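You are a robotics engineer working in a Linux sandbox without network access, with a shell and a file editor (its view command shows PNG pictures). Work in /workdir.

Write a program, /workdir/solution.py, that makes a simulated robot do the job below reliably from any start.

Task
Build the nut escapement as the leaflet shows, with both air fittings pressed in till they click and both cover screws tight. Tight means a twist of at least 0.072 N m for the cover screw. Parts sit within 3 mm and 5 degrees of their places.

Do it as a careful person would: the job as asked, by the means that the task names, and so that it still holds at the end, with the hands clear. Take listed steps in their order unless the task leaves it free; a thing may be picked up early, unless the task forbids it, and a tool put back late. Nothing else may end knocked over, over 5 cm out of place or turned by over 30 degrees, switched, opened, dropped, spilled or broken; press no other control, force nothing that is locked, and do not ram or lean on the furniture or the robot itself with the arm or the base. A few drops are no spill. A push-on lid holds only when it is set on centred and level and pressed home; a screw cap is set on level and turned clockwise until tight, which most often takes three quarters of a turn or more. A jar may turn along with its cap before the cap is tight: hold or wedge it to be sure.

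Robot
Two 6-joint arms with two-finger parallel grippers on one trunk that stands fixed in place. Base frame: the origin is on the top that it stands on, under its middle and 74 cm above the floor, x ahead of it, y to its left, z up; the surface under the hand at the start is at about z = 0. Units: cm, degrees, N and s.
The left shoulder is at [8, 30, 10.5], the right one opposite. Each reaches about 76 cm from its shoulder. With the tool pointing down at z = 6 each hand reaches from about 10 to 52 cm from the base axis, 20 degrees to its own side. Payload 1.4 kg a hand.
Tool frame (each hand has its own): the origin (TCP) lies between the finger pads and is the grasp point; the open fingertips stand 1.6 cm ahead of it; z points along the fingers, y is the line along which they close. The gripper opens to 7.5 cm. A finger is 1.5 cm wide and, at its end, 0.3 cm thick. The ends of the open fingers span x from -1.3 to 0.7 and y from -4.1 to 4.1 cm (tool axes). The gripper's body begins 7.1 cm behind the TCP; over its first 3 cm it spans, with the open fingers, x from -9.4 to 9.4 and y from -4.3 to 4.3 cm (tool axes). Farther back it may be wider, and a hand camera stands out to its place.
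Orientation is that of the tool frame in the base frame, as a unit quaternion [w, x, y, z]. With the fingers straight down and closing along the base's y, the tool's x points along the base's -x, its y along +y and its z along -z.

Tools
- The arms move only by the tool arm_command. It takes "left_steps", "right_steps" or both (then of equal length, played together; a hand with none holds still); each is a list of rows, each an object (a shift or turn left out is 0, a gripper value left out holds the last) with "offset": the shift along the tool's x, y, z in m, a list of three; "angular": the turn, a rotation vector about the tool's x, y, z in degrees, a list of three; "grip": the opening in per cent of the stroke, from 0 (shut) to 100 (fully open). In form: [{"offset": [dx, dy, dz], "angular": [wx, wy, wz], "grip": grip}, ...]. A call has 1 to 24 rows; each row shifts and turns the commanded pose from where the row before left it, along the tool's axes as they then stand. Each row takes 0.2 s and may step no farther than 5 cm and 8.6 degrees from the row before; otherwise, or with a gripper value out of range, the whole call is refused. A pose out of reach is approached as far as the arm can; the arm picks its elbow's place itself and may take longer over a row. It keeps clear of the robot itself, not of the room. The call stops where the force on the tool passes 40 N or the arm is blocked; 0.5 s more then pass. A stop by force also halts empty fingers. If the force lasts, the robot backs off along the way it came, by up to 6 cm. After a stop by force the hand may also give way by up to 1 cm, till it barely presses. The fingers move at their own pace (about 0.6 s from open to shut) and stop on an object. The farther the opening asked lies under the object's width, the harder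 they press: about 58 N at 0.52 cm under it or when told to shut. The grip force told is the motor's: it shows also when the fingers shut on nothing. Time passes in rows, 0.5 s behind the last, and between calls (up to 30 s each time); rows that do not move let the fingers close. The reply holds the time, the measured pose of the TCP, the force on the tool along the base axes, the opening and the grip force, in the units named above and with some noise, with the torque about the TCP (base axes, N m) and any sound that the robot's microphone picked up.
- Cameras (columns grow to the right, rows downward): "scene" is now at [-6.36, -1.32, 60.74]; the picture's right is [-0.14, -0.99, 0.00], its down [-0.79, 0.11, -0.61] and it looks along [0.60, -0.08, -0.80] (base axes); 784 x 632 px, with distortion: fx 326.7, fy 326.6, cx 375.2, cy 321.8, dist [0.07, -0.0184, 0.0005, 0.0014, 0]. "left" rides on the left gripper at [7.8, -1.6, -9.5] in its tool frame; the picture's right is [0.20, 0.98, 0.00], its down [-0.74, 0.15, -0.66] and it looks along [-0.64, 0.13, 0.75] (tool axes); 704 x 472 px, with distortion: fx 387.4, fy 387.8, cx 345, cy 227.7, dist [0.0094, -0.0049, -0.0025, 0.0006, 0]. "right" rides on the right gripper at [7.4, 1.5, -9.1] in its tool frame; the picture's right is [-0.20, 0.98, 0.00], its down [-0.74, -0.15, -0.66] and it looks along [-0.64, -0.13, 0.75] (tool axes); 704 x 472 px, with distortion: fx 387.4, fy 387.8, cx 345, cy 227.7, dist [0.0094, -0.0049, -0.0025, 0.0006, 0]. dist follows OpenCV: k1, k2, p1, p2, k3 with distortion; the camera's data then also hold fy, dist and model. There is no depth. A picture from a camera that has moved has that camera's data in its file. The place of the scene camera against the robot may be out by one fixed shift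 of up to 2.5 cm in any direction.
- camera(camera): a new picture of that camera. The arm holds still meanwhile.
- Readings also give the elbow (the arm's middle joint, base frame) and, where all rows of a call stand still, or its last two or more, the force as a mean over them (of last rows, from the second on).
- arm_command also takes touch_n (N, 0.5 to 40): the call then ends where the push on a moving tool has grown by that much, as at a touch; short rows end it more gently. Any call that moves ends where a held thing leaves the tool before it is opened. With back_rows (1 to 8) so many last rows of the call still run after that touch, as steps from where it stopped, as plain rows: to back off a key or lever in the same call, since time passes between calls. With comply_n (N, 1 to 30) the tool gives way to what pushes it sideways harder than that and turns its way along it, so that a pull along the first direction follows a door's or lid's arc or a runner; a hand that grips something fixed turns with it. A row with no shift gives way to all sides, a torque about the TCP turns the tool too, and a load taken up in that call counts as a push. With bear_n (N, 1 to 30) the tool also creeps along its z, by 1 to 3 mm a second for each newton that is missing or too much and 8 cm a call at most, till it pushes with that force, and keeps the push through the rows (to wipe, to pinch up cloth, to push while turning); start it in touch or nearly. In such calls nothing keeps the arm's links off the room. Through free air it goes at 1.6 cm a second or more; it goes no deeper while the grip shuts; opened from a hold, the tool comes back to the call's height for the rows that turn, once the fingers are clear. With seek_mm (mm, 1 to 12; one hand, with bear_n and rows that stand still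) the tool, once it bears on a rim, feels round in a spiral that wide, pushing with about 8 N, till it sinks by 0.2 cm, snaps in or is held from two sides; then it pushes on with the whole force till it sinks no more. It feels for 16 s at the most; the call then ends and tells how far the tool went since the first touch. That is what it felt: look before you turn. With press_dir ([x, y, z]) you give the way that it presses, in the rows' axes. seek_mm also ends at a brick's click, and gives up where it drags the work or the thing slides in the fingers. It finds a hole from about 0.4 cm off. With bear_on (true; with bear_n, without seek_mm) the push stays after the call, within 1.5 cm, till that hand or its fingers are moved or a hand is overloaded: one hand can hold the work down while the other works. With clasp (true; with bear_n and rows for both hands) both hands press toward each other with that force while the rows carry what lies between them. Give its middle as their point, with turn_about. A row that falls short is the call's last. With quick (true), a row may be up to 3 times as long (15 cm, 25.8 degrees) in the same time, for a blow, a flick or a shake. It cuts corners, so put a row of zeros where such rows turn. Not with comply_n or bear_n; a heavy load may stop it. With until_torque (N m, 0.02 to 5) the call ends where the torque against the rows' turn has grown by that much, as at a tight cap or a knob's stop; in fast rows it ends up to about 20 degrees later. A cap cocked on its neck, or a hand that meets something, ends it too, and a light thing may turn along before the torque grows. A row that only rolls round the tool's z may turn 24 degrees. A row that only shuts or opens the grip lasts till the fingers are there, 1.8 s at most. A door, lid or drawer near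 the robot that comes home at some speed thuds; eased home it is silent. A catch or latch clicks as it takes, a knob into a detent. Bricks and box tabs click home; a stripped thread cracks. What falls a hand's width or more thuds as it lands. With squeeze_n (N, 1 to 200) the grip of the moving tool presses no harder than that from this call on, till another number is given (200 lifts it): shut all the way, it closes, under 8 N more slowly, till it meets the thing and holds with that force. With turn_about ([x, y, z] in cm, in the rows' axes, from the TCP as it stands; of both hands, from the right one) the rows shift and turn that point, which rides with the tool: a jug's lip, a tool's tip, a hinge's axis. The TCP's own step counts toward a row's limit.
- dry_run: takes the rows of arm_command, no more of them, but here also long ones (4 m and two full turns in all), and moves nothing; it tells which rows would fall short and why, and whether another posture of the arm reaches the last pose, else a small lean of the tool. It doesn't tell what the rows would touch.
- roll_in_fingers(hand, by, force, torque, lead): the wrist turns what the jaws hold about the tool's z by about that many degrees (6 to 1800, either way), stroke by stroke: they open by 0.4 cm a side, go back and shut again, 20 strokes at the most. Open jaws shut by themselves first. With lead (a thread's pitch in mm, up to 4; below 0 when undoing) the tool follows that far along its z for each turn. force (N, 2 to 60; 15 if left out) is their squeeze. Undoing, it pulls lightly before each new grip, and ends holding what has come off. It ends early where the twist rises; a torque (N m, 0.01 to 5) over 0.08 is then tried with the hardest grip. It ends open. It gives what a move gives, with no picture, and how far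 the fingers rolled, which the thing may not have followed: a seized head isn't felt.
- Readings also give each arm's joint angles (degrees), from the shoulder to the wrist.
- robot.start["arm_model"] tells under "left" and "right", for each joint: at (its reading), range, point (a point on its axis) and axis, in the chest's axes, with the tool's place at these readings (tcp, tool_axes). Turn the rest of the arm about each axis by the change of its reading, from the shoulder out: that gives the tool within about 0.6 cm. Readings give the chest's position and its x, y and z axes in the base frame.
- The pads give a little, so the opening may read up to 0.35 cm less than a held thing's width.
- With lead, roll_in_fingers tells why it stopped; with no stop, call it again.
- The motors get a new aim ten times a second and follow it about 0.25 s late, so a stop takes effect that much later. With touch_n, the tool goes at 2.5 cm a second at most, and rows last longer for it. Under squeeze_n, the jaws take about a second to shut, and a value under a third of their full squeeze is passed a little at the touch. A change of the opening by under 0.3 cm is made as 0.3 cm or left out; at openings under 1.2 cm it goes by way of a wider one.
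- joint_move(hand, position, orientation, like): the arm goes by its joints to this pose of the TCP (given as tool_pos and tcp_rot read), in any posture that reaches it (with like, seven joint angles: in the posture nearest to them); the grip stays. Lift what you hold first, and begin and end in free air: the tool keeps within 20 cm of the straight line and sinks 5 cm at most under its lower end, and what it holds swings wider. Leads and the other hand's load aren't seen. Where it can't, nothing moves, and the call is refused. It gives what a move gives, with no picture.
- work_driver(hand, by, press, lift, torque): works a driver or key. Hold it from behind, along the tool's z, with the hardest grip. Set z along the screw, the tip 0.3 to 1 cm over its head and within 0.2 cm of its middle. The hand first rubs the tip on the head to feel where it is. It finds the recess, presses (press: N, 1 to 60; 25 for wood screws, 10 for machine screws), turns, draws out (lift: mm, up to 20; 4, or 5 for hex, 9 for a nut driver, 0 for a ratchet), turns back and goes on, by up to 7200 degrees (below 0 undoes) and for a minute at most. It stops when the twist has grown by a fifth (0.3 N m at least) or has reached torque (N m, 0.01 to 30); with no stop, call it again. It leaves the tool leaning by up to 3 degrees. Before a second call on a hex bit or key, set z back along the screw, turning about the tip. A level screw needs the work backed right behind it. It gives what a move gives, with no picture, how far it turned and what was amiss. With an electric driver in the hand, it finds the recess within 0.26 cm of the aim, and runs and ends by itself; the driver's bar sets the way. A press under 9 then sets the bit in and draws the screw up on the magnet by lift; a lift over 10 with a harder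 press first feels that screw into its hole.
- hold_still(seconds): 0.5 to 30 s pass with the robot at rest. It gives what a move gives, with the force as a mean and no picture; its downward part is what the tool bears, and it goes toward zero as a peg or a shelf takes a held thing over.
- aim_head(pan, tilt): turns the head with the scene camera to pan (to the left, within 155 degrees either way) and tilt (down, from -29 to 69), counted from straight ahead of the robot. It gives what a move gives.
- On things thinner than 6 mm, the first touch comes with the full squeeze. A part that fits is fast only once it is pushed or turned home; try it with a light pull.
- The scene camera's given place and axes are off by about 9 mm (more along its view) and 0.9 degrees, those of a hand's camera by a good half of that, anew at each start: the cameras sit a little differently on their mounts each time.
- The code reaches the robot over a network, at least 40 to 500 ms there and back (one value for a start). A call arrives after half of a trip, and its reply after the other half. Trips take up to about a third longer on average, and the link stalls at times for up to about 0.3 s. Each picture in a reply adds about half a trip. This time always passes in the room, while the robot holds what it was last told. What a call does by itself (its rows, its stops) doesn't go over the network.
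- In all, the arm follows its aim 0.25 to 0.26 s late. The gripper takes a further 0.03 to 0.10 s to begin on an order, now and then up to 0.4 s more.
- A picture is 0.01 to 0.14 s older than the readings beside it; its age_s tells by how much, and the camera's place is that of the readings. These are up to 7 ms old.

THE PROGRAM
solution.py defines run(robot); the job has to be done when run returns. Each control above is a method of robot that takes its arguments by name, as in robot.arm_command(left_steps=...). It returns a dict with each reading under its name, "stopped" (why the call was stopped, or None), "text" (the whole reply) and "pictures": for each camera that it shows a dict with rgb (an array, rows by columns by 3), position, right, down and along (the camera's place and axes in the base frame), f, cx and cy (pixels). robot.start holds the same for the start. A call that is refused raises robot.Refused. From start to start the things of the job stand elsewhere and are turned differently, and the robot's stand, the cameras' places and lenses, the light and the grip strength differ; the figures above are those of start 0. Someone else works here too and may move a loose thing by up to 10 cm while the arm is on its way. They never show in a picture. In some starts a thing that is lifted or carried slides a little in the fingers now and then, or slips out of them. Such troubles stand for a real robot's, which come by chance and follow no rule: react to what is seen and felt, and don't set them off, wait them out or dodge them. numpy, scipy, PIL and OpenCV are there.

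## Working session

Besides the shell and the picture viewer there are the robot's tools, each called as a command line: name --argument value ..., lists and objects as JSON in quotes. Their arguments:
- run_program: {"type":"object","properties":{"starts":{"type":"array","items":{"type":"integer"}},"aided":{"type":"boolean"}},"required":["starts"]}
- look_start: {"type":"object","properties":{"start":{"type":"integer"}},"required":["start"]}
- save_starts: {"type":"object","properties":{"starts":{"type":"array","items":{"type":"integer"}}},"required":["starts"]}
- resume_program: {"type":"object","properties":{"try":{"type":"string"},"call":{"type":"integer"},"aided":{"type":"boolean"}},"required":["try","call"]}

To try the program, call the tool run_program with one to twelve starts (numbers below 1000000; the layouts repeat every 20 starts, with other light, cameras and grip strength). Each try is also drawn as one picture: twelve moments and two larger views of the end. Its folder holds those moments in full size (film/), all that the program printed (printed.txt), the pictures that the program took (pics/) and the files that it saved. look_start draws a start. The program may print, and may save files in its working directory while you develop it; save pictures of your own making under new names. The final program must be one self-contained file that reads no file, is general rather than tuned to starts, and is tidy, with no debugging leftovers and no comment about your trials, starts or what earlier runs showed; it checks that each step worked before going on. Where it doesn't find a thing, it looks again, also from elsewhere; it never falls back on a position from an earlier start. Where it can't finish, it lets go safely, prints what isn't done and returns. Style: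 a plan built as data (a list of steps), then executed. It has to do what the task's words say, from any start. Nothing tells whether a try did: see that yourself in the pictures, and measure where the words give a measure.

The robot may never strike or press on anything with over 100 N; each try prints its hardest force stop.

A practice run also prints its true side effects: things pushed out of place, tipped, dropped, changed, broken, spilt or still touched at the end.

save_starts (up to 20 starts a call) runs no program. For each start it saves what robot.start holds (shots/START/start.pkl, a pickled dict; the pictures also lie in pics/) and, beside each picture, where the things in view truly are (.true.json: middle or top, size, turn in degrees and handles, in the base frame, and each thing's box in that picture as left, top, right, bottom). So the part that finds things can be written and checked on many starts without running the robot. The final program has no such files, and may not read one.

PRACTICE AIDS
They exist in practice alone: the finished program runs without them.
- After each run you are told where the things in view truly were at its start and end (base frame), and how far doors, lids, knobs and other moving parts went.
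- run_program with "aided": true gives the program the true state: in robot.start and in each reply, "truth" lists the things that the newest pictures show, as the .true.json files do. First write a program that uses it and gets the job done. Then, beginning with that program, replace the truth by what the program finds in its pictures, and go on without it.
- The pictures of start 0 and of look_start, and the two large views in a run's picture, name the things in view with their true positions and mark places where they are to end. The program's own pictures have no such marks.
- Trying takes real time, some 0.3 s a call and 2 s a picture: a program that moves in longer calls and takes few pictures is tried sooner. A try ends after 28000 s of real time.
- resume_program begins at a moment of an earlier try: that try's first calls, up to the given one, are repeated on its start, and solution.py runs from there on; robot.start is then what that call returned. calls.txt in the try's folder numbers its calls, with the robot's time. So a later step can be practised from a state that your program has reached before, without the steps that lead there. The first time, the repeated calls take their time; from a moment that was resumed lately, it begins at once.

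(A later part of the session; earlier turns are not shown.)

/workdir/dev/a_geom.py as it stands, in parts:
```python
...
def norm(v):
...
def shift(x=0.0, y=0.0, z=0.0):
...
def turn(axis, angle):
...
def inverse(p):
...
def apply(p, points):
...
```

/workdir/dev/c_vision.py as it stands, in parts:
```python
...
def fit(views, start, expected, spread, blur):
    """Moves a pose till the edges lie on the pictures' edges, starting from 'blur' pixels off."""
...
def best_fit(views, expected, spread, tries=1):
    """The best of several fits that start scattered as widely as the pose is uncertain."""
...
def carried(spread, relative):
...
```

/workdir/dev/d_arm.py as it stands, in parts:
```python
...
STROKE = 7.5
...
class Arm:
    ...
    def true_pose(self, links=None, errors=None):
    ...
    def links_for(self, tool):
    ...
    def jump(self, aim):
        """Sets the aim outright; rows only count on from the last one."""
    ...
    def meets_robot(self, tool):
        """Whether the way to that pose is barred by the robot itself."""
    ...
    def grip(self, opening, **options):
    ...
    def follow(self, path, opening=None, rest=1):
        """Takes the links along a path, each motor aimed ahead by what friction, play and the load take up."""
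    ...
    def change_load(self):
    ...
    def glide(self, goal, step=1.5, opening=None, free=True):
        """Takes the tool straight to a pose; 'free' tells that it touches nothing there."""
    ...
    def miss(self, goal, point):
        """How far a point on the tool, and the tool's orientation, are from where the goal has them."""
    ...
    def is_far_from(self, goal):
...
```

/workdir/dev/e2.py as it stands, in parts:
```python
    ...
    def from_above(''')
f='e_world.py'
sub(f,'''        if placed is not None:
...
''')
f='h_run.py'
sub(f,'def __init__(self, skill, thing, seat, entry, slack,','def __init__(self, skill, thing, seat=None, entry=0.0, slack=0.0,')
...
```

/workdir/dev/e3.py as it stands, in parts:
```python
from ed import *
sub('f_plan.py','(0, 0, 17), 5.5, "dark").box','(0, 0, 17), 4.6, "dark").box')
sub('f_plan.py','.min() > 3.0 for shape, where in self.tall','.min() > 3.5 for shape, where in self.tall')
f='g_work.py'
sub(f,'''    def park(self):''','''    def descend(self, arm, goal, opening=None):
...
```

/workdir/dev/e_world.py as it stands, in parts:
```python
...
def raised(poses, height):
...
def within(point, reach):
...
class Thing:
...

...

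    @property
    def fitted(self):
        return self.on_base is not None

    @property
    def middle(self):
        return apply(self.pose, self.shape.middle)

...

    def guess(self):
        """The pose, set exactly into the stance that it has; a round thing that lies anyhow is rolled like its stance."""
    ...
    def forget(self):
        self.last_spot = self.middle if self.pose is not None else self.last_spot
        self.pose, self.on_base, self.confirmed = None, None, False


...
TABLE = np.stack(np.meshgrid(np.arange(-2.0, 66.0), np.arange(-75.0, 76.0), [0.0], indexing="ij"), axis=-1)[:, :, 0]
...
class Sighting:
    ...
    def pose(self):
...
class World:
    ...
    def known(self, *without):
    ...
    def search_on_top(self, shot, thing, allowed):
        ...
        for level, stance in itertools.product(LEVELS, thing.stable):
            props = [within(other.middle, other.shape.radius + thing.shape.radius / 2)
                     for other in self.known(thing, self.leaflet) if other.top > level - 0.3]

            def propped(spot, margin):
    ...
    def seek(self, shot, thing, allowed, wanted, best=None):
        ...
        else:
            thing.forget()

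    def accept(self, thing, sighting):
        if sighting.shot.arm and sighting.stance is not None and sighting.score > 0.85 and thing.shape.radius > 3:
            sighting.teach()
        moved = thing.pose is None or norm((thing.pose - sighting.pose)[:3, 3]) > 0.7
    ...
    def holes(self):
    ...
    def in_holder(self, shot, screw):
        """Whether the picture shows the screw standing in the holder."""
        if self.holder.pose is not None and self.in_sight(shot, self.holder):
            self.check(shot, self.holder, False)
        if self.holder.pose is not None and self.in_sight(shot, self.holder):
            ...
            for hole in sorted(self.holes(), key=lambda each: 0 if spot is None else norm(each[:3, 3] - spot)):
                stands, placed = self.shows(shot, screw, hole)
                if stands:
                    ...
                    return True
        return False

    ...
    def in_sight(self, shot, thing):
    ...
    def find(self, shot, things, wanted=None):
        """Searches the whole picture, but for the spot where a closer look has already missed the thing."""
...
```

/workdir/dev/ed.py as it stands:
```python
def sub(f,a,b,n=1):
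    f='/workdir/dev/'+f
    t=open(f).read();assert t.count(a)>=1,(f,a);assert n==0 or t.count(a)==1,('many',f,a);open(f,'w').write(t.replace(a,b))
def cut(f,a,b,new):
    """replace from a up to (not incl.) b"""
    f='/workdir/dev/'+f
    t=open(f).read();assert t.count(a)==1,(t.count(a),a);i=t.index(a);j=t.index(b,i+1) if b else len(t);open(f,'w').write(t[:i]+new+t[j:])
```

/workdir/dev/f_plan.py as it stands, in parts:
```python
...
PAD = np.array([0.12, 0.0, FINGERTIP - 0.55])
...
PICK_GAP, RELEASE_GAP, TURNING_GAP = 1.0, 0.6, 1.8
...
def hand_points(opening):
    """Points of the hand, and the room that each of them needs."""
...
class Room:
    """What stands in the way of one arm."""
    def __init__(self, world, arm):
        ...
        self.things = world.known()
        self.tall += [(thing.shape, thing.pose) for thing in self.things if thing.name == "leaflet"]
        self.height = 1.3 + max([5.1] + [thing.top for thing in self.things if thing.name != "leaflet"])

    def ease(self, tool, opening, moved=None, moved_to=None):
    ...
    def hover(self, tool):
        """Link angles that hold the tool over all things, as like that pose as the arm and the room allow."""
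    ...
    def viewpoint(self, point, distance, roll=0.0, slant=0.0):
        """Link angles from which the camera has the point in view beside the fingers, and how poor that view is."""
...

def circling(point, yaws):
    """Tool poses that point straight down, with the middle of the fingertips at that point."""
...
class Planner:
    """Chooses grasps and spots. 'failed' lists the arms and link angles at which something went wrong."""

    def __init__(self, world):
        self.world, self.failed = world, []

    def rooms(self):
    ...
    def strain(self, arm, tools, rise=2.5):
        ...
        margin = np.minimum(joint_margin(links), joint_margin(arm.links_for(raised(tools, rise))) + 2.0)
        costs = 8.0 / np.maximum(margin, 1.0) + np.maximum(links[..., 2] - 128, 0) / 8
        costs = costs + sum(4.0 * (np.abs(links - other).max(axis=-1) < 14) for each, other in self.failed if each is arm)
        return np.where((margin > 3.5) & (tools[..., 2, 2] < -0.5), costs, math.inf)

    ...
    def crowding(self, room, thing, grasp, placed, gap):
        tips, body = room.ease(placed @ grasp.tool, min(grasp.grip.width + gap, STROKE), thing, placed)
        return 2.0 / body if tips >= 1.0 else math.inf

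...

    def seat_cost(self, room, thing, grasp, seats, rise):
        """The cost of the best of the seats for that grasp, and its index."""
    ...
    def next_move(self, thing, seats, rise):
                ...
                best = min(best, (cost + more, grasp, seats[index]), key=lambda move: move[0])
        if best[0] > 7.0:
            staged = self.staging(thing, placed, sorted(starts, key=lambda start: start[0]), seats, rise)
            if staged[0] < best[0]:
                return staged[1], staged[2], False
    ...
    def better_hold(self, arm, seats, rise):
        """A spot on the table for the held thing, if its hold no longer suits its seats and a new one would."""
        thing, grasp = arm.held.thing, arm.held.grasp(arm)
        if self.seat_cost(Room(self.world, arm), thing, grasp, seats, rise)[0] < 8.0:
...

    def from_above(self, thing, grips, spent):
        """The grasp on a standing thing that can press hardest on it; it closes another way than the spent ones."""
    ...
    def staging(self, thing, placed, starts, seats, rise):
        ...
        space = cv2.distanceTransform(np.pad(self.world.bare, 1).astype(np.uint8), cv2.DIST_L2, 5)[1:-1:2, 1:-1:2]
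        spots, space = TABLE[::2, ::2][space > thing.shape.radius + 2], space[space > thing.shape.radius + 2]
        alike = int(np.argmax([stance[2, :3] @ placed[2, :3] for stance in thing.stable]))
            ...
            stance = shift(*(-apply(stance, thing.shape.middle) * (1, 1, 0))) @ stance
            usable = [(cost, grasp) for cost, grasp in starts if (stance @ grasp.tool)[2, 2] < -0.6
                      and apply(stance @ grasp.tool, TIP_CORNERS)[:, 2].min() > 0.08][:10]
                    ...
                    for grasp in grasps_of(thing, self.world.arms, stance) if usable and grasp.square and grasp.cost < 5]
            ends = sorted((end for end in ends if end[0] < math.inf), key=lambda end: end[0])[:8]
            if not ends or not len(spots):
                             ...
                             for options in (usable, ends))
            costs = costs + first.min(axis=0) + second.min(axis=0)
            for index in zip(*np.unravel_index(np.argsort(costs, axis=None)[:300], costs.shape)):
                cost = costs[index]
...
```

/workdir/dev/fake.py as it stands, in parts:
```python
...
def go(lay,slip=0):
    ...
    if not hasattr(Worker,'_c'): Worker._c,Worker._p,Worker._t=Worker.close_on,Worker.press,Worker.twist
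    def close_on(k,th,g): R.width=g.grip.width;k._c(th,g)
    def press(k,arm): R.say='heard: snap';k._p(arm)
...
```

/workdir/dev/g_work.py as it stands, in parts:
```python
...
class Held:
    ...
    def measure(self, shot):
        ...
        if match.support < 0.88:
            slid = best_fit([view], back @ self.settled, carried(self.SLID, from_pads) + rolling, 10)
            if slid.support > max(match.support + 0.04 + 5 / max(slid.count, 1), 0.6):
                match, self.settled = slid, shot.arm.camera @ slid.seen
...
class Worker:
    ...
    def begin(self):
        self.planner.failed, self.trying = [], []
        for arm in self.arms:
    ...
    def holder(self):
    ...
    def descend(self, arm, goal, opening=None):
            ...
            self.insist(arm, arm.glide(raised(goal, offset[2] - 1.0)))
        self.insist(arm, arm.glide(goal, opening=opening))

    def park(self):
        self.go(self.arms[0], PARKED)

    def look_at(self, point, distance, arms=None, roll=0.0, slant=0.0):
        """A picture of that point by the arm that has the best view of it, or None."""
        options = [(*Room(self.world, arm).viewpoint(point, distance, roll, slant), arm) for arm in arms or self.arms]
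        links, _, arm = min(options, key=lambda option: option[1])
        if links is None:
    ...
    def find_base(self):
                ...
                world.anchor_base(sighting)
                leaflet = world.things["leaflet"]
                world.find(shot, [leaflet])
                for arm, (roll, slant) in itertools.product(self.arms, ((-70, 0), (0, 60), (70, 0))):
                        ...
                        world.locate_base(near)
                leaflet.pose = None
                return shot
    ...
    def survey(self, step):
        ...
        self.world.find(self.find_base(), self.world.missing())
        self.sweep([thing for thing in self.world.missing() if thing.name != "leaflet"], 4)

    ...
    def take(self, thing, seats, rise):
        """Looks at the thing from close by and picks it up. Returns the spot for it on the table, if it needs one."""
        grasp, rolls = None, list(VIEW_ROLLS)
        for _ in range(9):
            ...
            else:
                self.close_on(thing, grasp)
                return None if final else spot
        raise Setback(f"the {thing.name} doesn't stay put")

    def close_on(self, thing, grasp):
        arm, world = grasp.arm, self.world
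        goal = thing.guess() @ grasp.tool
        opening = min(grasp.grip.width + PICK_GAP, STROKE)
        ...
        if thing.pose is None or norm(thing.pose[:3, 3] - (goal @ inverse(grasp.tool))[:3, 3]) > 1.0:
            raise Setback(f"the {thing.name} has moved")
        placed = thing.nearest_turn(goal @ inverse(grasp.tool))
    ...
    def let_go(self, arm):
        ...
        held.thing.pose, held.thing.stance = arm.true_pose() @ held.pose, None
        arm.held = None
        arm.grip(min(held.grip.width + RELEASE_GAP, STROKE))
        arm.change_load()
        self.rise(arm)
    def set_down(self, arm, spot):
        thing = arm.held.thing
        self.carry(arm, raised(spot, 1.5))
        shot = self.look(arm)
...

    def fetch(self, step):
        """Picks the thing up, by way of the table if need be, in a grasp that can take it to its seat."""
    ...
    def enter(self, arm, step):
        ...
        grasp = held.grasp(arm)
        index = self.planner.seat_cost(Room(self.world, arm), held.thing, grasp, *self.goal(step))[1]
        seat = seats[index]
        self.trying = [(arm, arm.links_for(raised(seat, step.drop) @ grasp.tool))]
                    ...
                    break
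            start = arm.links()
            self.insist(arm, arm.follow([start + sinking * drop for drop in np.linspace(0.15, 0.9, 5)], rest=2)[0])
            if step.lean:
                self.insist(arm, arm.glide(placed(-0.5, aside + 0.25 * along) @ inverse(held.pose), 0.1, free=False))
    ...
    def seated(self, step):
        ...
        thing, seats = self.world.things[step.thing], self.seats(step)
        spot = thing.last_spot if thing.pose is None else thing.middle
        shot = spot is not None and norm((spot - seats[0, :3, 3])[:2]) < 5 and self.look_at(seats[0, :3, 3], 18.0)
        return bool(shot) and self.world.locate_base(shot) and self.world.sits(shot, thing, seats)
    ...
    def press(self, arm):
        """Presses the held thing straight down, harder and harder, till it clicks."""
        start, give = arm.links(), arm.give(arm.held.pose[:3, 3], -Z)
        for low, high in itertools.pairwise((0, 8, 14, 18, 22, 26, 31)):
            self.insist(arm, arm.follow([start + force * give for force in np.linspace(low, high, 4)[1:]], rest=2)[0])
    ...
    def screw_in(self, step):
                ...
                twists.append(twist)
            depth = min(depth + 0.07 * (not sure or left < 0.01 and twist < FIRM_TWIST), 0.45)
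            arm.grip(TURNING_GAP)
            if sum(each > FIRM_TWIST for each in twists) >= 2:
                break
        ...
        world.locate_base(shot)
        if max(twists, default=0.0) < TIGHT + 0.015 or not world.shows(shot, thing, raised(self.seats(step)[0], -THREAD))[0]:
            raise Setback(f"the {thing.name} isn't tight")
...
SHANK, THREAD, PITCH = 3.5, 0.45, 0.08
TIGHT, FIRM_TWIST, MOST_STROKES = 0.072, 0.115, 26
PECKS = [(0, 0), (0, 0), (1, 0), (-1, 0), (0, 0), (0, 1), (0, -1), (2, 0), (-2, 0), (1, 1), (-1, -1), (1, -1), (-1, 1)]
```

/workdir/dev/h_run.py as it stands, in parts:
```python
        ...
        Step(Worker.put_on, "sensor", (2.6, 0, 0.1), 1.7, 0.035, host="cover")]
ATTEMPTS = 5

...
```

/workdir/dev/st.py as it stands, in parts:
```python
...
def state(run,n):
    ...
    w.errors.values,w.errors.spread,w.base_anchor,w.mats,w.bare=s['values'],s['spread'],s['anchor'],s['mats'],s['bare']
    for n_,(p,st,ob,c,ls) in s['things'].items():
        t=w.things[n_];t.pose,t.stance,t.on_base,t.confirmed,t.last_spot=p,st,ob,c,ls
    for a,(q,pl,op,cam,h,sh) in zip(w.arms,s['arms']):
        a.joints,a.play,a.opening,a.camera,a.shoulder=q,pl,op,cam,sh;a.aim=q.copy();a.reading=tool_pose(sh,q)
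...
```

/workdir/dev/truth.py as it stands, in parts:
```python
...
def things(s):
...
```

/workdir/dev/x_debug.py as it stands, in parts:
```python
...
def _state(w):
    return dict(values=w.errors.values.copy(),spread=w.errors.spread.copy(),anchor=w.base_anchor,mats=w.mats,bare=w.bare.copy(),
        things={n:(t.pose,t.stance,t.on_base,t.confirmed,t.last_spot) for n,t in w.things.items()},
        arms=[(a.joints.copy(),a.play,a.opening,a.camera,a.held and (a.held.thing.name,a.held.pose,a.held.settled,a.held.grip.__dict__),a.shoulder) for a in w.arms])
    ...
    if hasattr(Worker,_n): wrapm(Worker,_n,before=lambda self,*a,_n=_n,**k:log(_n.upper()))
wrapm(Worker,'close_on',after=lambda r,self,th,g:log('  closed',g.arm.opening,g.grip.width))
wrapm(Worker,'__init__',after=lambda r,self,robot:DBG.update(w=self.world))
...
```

```bash
cd /workdir/dev; cat > /tmp/e1.py <<'EOF'
import sys; sys.path.insert(0,'/workdir/dev')
from ed import *
f='e_world.py'
sub(f,'''    @property
    def top(self):''','''    @property
    def spot(self):
        """Where it is or was last known to be, if anywhere."""
        return self.last_spot if self.pose is None else self.middle

    @property
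    def top(self):''')
sub(f,'''        self.last_spot = self.middle if self.pose is not None else self.last_spot
        self.pose, self.on_base, self.confirmed = None, None, False''','''        self.last_spot, self.pose, self.on_base, self.confirmed = self.spot, None, None, False''')
sub(f,'''            props = [within(other.middle, other.shape.radius + thing.shape.radius / 2)
                     for other in self.known(thing, self.leaflet) if other.top > level - 0.3]
''','''            props = [within(other.middle, other.shape.radius + thing.shape.radius / 2) for other in self.known(thing, self.leaflet)
                     if other.top > level - 0.3 and within(thing.spot, 12.0)(other.middle, other.shape.radius)]
''')
cut(f,'''        if self.holder.pose is not None and self.in_sight(shot, self.holder):
            spot =''','''                stands, placed''','''        if self.holder.pose is not None and shot.arm:
            for hole in sorted(self.holes(), key=lambda each: 0 if screw.spot is None else norm(each[:3, 3] - screw.spot)):
''')

f='f_plan.py'
sub(f,'''        self.tall += [(thing.shape, thing.pose) for thing in self.things if thing.name == "leaflet"]
        self.height = 1.3 + max([5.1] + [thing.top for thing in self.things if thing.name != "leaflet"])
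''','''        self.tall += [(thing.shape, thing.pose) for thing in self.things if thing is world.leaflet]
        self.height = 1.3 + max([5.1] + [thing.top for thing in self.things if thing is not world.leaflet])
        self.height += 0.15 * arm.held.thing.shape.radius if arm.held else 0.0
''')
sub(f,'''def circling(point, yaws):''','''def clears_table(grasp, placed):
    points, needs = hand_points(round(min(grasp.grip.width + PICK_GAP, STROKE), 1))
    return (apply(placed @ grasp.tool, points)[:, 2] > 0.9 * needs).all()


def circling(point, yaws):''')
sub(f,'''    """Chooses grasps and spots. 'failed' lists the arms and link angles at which something went wrong."""

    def __init__(self, world):
        self.world, self.failed = world, []
''','''    """Chooses grasps and spots. 'failed' lists the arms and link angles at which something went wrong, and 'barred'
    those at which the robot would meet itself. 'reluctance' grows each time that the thing in hand is put down."""

    def __init__(self, world):
        self.world, self.failed, self.barred, self.reluctance = world, [], [], 0.0
''')
sub(f,'''        return np.where((margin > 3.5)''','''        for other in (other for each, other in self.barred if each is arm):
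            margin = margin * (np.abs(links - other).max(axis=-1) > 5)
        return np.where((margin > 3.5)''')
cut(f,'''        return 2.0 / body if tips >= 1.0''','''    def seat_cost''','''        return 2.0 / body + 30.0 * max(1.0 - tips, 0.0) if tips > 0.6 else math.inf

    def pick_crowding(self, room, thing, grasp, placed):
        roomy = self.crowding(room, thing, grasp, placed, PICK_GAP)
        return roomy if roomy < 2.0 else min(roomy, 2.0 + self.crowding(room, thing, grasp, placed, RELEASE_GAP))

''')
sub(f,'''        if best[0] > 7.0:
''','''        if best[0] > 7.0 + self.reluctance:
''')
sub(f,'''            if staged[0] < best[0]:''','''            if staged[0] + self.reluctance < best[0]:''')
cut(f,'''        thing, grasp = arm.held.thing, arm.held.grasp(arm)''','''    def from_above''','''        held, grasp = arm.held, arm.held.grasp(arm)
        cost = self.seat_cost(Room(self.world, arm), held.thing, grasp, seats, rise)[0] - self.reluctance
        if cost < 8.0:
            return None
        grasp.tool = held.grip.settling @ grasp.tool
        staged = self.staging(held.thing, arm.true_pose() @ inverse(grasp.tool), [(0.0, grasp)], seats, rise)
        return staged[2] if staged[0] < cost + 4.0 else None

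''')
cut(f,'''        spots, space = TABLE[::2, ::2]''','''        alike =''','''        free = (space > thing.shape.radius + 2) & (TABLE[::2, ::2, 0] > 15)
        spots, space = TABLE[::2, ::2][free], space[free]
''')
cut(f,'''            usable = [(cost, grasp)''','''            ends = sorted''','''            usable = [(cost, grasp) for cost, grasp in starts if (stance @ grasp.tool)[2, 2] < -0.6 and clears_table(grasp, stance)][:10]
            ends = [(grasp.cost + self.seat_cost(rooms[grasp.arm], thing, grasp, seats, rise)[0], grasp)
                    for grasp in grasps_of(thing, self.world.arms, stance)
                    if usable and grasp.square and grasp.cost < 5 and clears_table(grasp, stance)]
''')
sub(f,'''            costs = costs + first.min(axis=0) + second.min(axis=0)
''','''            costs = costs + first.min(axis=0) + sum(np.roll(second.min(axis=0), off, axis=1) for off in (-1, 0, 1)) / 3
''')

f='g_work.py'
cut(f,'''            slid = best_fit([view], back @ self.settled, carried(self.SLID''','''            if slid.support >''','''            spread, expected = carried(self.SLID, from_pads) + rolling, back @ self.settled
            swung = [fit([view], back @ shift(*PAD) @ turn(Y, angle) @ from_pads, expected, spread, 2.5) for angle in range(-24, 25, 4)]
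            slid = max(swung + [best_fit([view], expected, spread, 10)], key=lambda each: each.support * each.count ** 0.25)
''')
sub(f,'''        self.planner.failed, self.trying = [], []''','''        self.planner.failed, self.planner.reluctance, self.trying = [], 0.0, []''')
sub(f,'''        self.insist(arm, arm.glide(goal, opening=opening))

''','''        self.insist(arm, arm.glide(goal, opening=opening))
        if arm.is_far_from(goal):
            arm.jump(arm.joints)
            self.insist(arm, arm.glide(goal))
        if arm.is_far_from(goal):
            raise Setback(f"the {arm.side} arm doesn't get where it should")

''')
sub(f,'''        options = [(*Room(self.world, arm).viewpoint(point, distance, roll, slant), arm) for arm in arms or self.arms]
        links, _, arm = min(options, key=lambda option: option[1])''','''        options = [(*Room(self.world, arm).viewpoint(point, distance, roll, slant), arm) for arm in arms or self.arms]
        links, _, arm = min(options, key=lambda option: option[1] + norm(point - option[2].shoulder) / 25)''')
sub(f,'''                leaflet = world.things["leaflet"]
                world.find(shot, [leaflet])''','''                world.find(shot, [world.leaflet])''')
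sub(f,'''                leaflet.pose = None''','''                world.leaflet.pose = None''')
sub(f,'''if thing.name != "leaflet"], 4)''','''if thing is not self.world.leaflet], 4)''')
cut(f,'''        grasp, rolls = None, list(VIEW_ROLLS)''','''    def close_on''','''        for roll in 2 * VIEW_ROLLS:
            self.find(thing)
            self.look_for(thing, thing.middle, roll)
            self.find(thing)
            grasp, spot = self.approach(thing, seats, rise)
            if grasp and self.close_on(thing, grasp):
                return spot
        raise Setback(f"the {thing.name} can't be grasped where it lies")

    def approach(self, thing, seats, rise):
        """Takes a hand over the best grasp in which the robot doesn't meet itself. Returns that and any spot on the table."""
        for _ in range(8):
            grasp, spot, final = self.planner.next_move(thing, seats, rise)
            if grasp is None:
                break
            arm, goal = grasp.arm, thing.guess() @ grasp.tool
            self.trying = [(arm, arm.links_for(goal))]
            self.go(arm, Room(self.world, arm).hover(goal), STROKE)
            if not arm.meets_robot(goal):
                return grasp, None if final else spot
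            self.planner.barred += self.trying
        return None, None

''')
sub(f,'''    def close_on(self, thing, grasp):
''','''    def close_on(self, thing, grasp):
        """Shuts the fingers on the thing, unless a last look shows that it has moved."""
''')
sub(f,'''            raise Setback(f"the {thing.name} has moved")''','''            return False''')
sub(f,'''        thing.forget()
        arm.change_load()
''','''        thing.forget()
        thing.lifted = True
        arm.change_load()
        return True
''')
cut(f,'''        thing = arm.held.thing
        self.carry(arm, raised(spot, 1.5))''','''    def fetch''','''        held, corners = arm.held, arm.held.thing.shape.corners
        placed = spot @ held.grip.settling
        placed = raised(placed, apply(spot, corners)[:, 2].min() - apply(placed, corners)[:, 2].min())
        self.trying = [(arm, arm.links_for(placed @ inverse(held.pose)))]
        self.carry(arm, raised(placed, 1.5))
        held.measure(self.look(arm))
        goal = placed @ inverse(held.pose)
        self.insist(arm, arm.glide(raised(goal, 0.3), 0.7))
        for depth in (0.2, 0.5):
            self.insist(arm, arm.glide(raised(goal, -depth), 0.3, free=False))
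            if self.height_over(arm, placed) < 0.3:
                break
        if self.height_over(arm, placed) > 0.7:
            raise Setback(f"the {held.thing.name} doesn't come down on the table")
        self.let_go(arm)
        held.thing.pose, held.thing.stance, held.thing.confirmed = spot, None, False
        self.planner.reluctance += 4.0

''')
sub(f,'''        index = self.planner.seat_cost(Room(self.world, arm), held.thing, grasp, *self.goal(step))[1]
''','''        cost, index = self.planner.seat_cost(Room(self.world, arm), held.thing, grasp, *self.goal(step))
        if cost == math.inf:
            raise Setback(f"the {step.thing} can't be seated as it is held")
''')
sub(f,'''            start = arm.links()
            self.insist(arm, arm.follow([start + sinking''','''            if norm(arm.miss(ready, point)[:3]) > 0.5:
                raise Setback(f"the {step.thing} doesn't get over its place")
            start = arm.links()
            self.insist(arm, arm.follow([start + sinking''')
sub(f,'''        spot = thing.last_spot if thing.pose is None else thing.middle
        shot = spot is not None and norm((spot - seats[0, :3, 3])[:2]) < 5 and''','''        shot = thing.spot is not None and norm((thing.spot - seats[0, :3, 3])[:2]) < 5 and''')
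sub(f,'''            self.close_on(thing, grasp)
            spent.append''','''            if not self.close_on(thing, grasp):
                raise Setback(f"the {thing.name} has moved")
            spent.append''')
sub(f,'''        start, give = arm.links(), arm.give(arm.held.pose[:3, 3], -Z)
''','''        start = arm.links()
        give = arm.give(start, arm.held.pose[:3, 3])
''')
sub(f,'''and twist < FIRM_TWIST), 0.45)''','''and twist < FIRM_TWIST), 0.3)''')
sub(f,'''            if sum(each > FIRM_TWIST for each in twists) >= 2:''','''            if sum(each > FIRM_TWIST for each in twists) >= 2 or sum(each > TIGHT + 0.01 for each in twists) >= 4:''')
sub(f,'''        if max(twists, default=0.0) < TIGHT + 0.015 or not world.shows''','''        tight = max(twists, default=0.0) > TIGHT + 0.015 or sum(sorted(twists)[-3:]) / 3 > TIGHT + 0.008
        if not tight or not world.shows''')
sub(f,'''0.072, 0.115, 26''','''0.072, 0.105, 26''')
sub(f,'''                arm.held = None
                arm.change_load()
            if not arm.held:''','''                arm.held = None
            arm.change_load()
            if not arm.held:''')
sub('h_run.py','ATTEMPTS = 5','ATTEMPTS = 6')
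f='x_debug.py'
sub(f,"t.confirmed,t.last_spot)","t.confirmed,t.last_spot,t.lifted)")
sub(f,"log('  closed',g.arm.opening,g.grip.width))","log('  closed',r,g.arm.opening,g.grip.width))\nwrapm(Arm,'meets_robot',after=lambda r,self,T:r and log('  BARRED'))\nwrapm(Planner,'better_hold',after=lambda r,self,*a:log('  better_hold',r is not None and r[:3,3]))")
sub('st.py',"for n_,(p,st,ob,c,ls) in","for n_,(p,st,ob,c,ls,*lf) in")
sub('st.py',"=p,st,ob,c,ls\n","=p,st,ob,c,ls;t.lifted=bool(lf and lf[0]) or ob is not None\n")
sub('fake.py',"R.width=g.grip.width;k._c(th,g)","R.width=g.grip.width;return k._c(th,g)")
EOF
python3 /tmp/e1.py && python3 fake.py 0 0 16 3
```

```text
The escapement is built.
0 t 1059 calls 522 cpu 13
The escapement is built.
16 t 1121 calls 549 cpu 15
Setback: the second fitting can't be seated as it is held.
The escapement is built.
3 t 1089 calls 542 cpu 14
```

```bash
cd /workdir/dev; cat > /tmp/e1.py <<'EOF'
import sys; sys.path.insert(0,'/workdir/dev')
from ed import *
f='f_plan.py'
sub(f,'''costs = 8.0 / np.maximum(margin, 1.0) + np''','''costs = 8.0 / np.maximum(margin, 1.0) + 10.0 * np.maximum(3.5 - margin, 0) + np''')
sub(f,'''(margin > 3.5) & (tools''','''(margin > 1.0) & (tools''')
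EOF
python3 /tmp/e1.py; (python3 t17.py 0 10 > /tmp/a.txt &  python3 t17.py 10 20 > /tmp/b.txt; wait; cat /tmp/a.txt /tmp/b.txt); python3 fake.py 0 3
```

```text
0 -8 pla:R10 rai:L10 rai:L10 gui:R10 shu:R0 fit:R0>L40 fit:R40 cov:L10 scr:R10 scr:R10 sen:R10 6s
1 -8 pla:L10 rai:L10 rai:L10 gui:R0 shu:R10 cyl:R0 fit:R40 cov:L10 scr:R10 scr:R10 sen:R10 5s
2 -3 pla:L0 rai:L10 rai:L10 gui:L20 shu:R10 cyl:R10 fit:R30>R40 fit:L10>L40 cov:L10 scr:R10 scr:R10 sen:R0 8s
3 2 pla:L10 rai:L0 rai:L0 gui:R10 shu:R0 cyl:R0 fit:R10>L40 fit:R30 cov:L10 scr:R10 scr:R10 sen:R10 6s
4 12 pla:L10 rai:L0 rai:L0 gui:L10 shu:L10 cyl:R20 fit:R10>L40 fit:R0>R30 cov:L0 scr:R20 sen:L10 6s
5 -8 pla:R10 rai:L10 rai:L10 gui:R0 shu:R0 cyl:R10 fit:R10>R40 fit:R20>R40 cov:L10 scr:R10 scr:R10 sen:R10 7s
6 -3 pla:L0 rai:L10 rai:L10 gui:L30 shu:R10 cyl:R0 fit:R20>L40 fit:R0>L40 cov:L0 scr:R10 scr:R10 sen:R20 7s
7 -3 pla:L0 rai:L0 rai:L10 gui:L20 shu:R0 cyl:R10 fit:R10>R40 fit:R10>R40 cov:L10 scr:R10 scr:R10 sen:R10 7s
8 2 pla:L0 rai:L0 rai:L10 gui:R0 shu:R0 cyl:L10 fit:R10>L40 fit:R0>L40 cov:L10 scr:R10 scr:R10 sen:R20 7s
9 7 pla:L10 rai:L0 rai:L0 gui:R10 shu:L10 cyl:R10 fit:R0>L40 fit:R0>L40 cov:L10 scr:R10 scr:R20 sen:R20 7s
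10 2 pla:R30 rai:L10 rai:L0 gui:R0 shu:R10 cyl:R0 fit:R0>L40 fit:L40 cov:L10 scr:R10 scr:R10 sen:R10 7s
11 12 rai:L10 rai:L0 gui:L0 shu:R10 cyl:R10 fit:R0>L40 fit:L40 cov:L0 scr:R10 scr:R20 sen:L10 6s
12 -8 pla:R10 rai:R10 rai:R10 gui:R0 shu:R10 cyl:R0 fit:R20>L40 fit:R10>R40 cov:L10 scr:R10 scr:R10 sen:R10 7s
13 22 pla:L0 rai:L0 gui:L0 shu:L10 cyl:L10 fit:L30 fit:R20>L40 cov:L10 scr:L20 scr:L20 sen:L10 6s
14 22 pla:L10 rai:L0 rai:L0 gui:R20 shu:L0 cyl:L0 fit:R20>L40 fit:R10>L40 cov:L10 scr:L10 scr:L20 sen:L10 7s
15 2 pla:L10 rai:L0 rai:L0 gui:R0 shu:L10 cyl:R20 fit:R10>L40 fit:R10>R30 cov:L0 scr:R10 scr:R10 sen:R20 6s
16 -3 pla:R30 rai:L0 rai:L0 gui:L20 shu:R10 cyl:R10 fit:R10>L40 fit:R10>L40 cov:L10 scr:R10 scr:R10 sen:R10 8s
17 2 pla:L0 rai:L0 rai:L0 gui:R10 shu:R0 cyl:R10 fit:R0>R40 fit:R10>L40 cov:L10 scr:R10 scr:R10 sen:R10 7s
18 22 pla:L10 rai:L0 rai:L0 gui:R20 shu:L0 cyl:L10 fit:L30 fit:R30 cov:L0 scr:L10 scr:L10 sen:L10 3s
19 -3 pla:R20 rai:L10 rai:L0 gui:R0 shu:R10 cyl:R0 fit:R30>R40 fit:L40 cov:L0 scr:R10 scr:R10 sen:R10 7s
Setback: the second fitting can't be seated as it is held.
The escapement is built.
3 t 1089 calls 542 cpu 15
```

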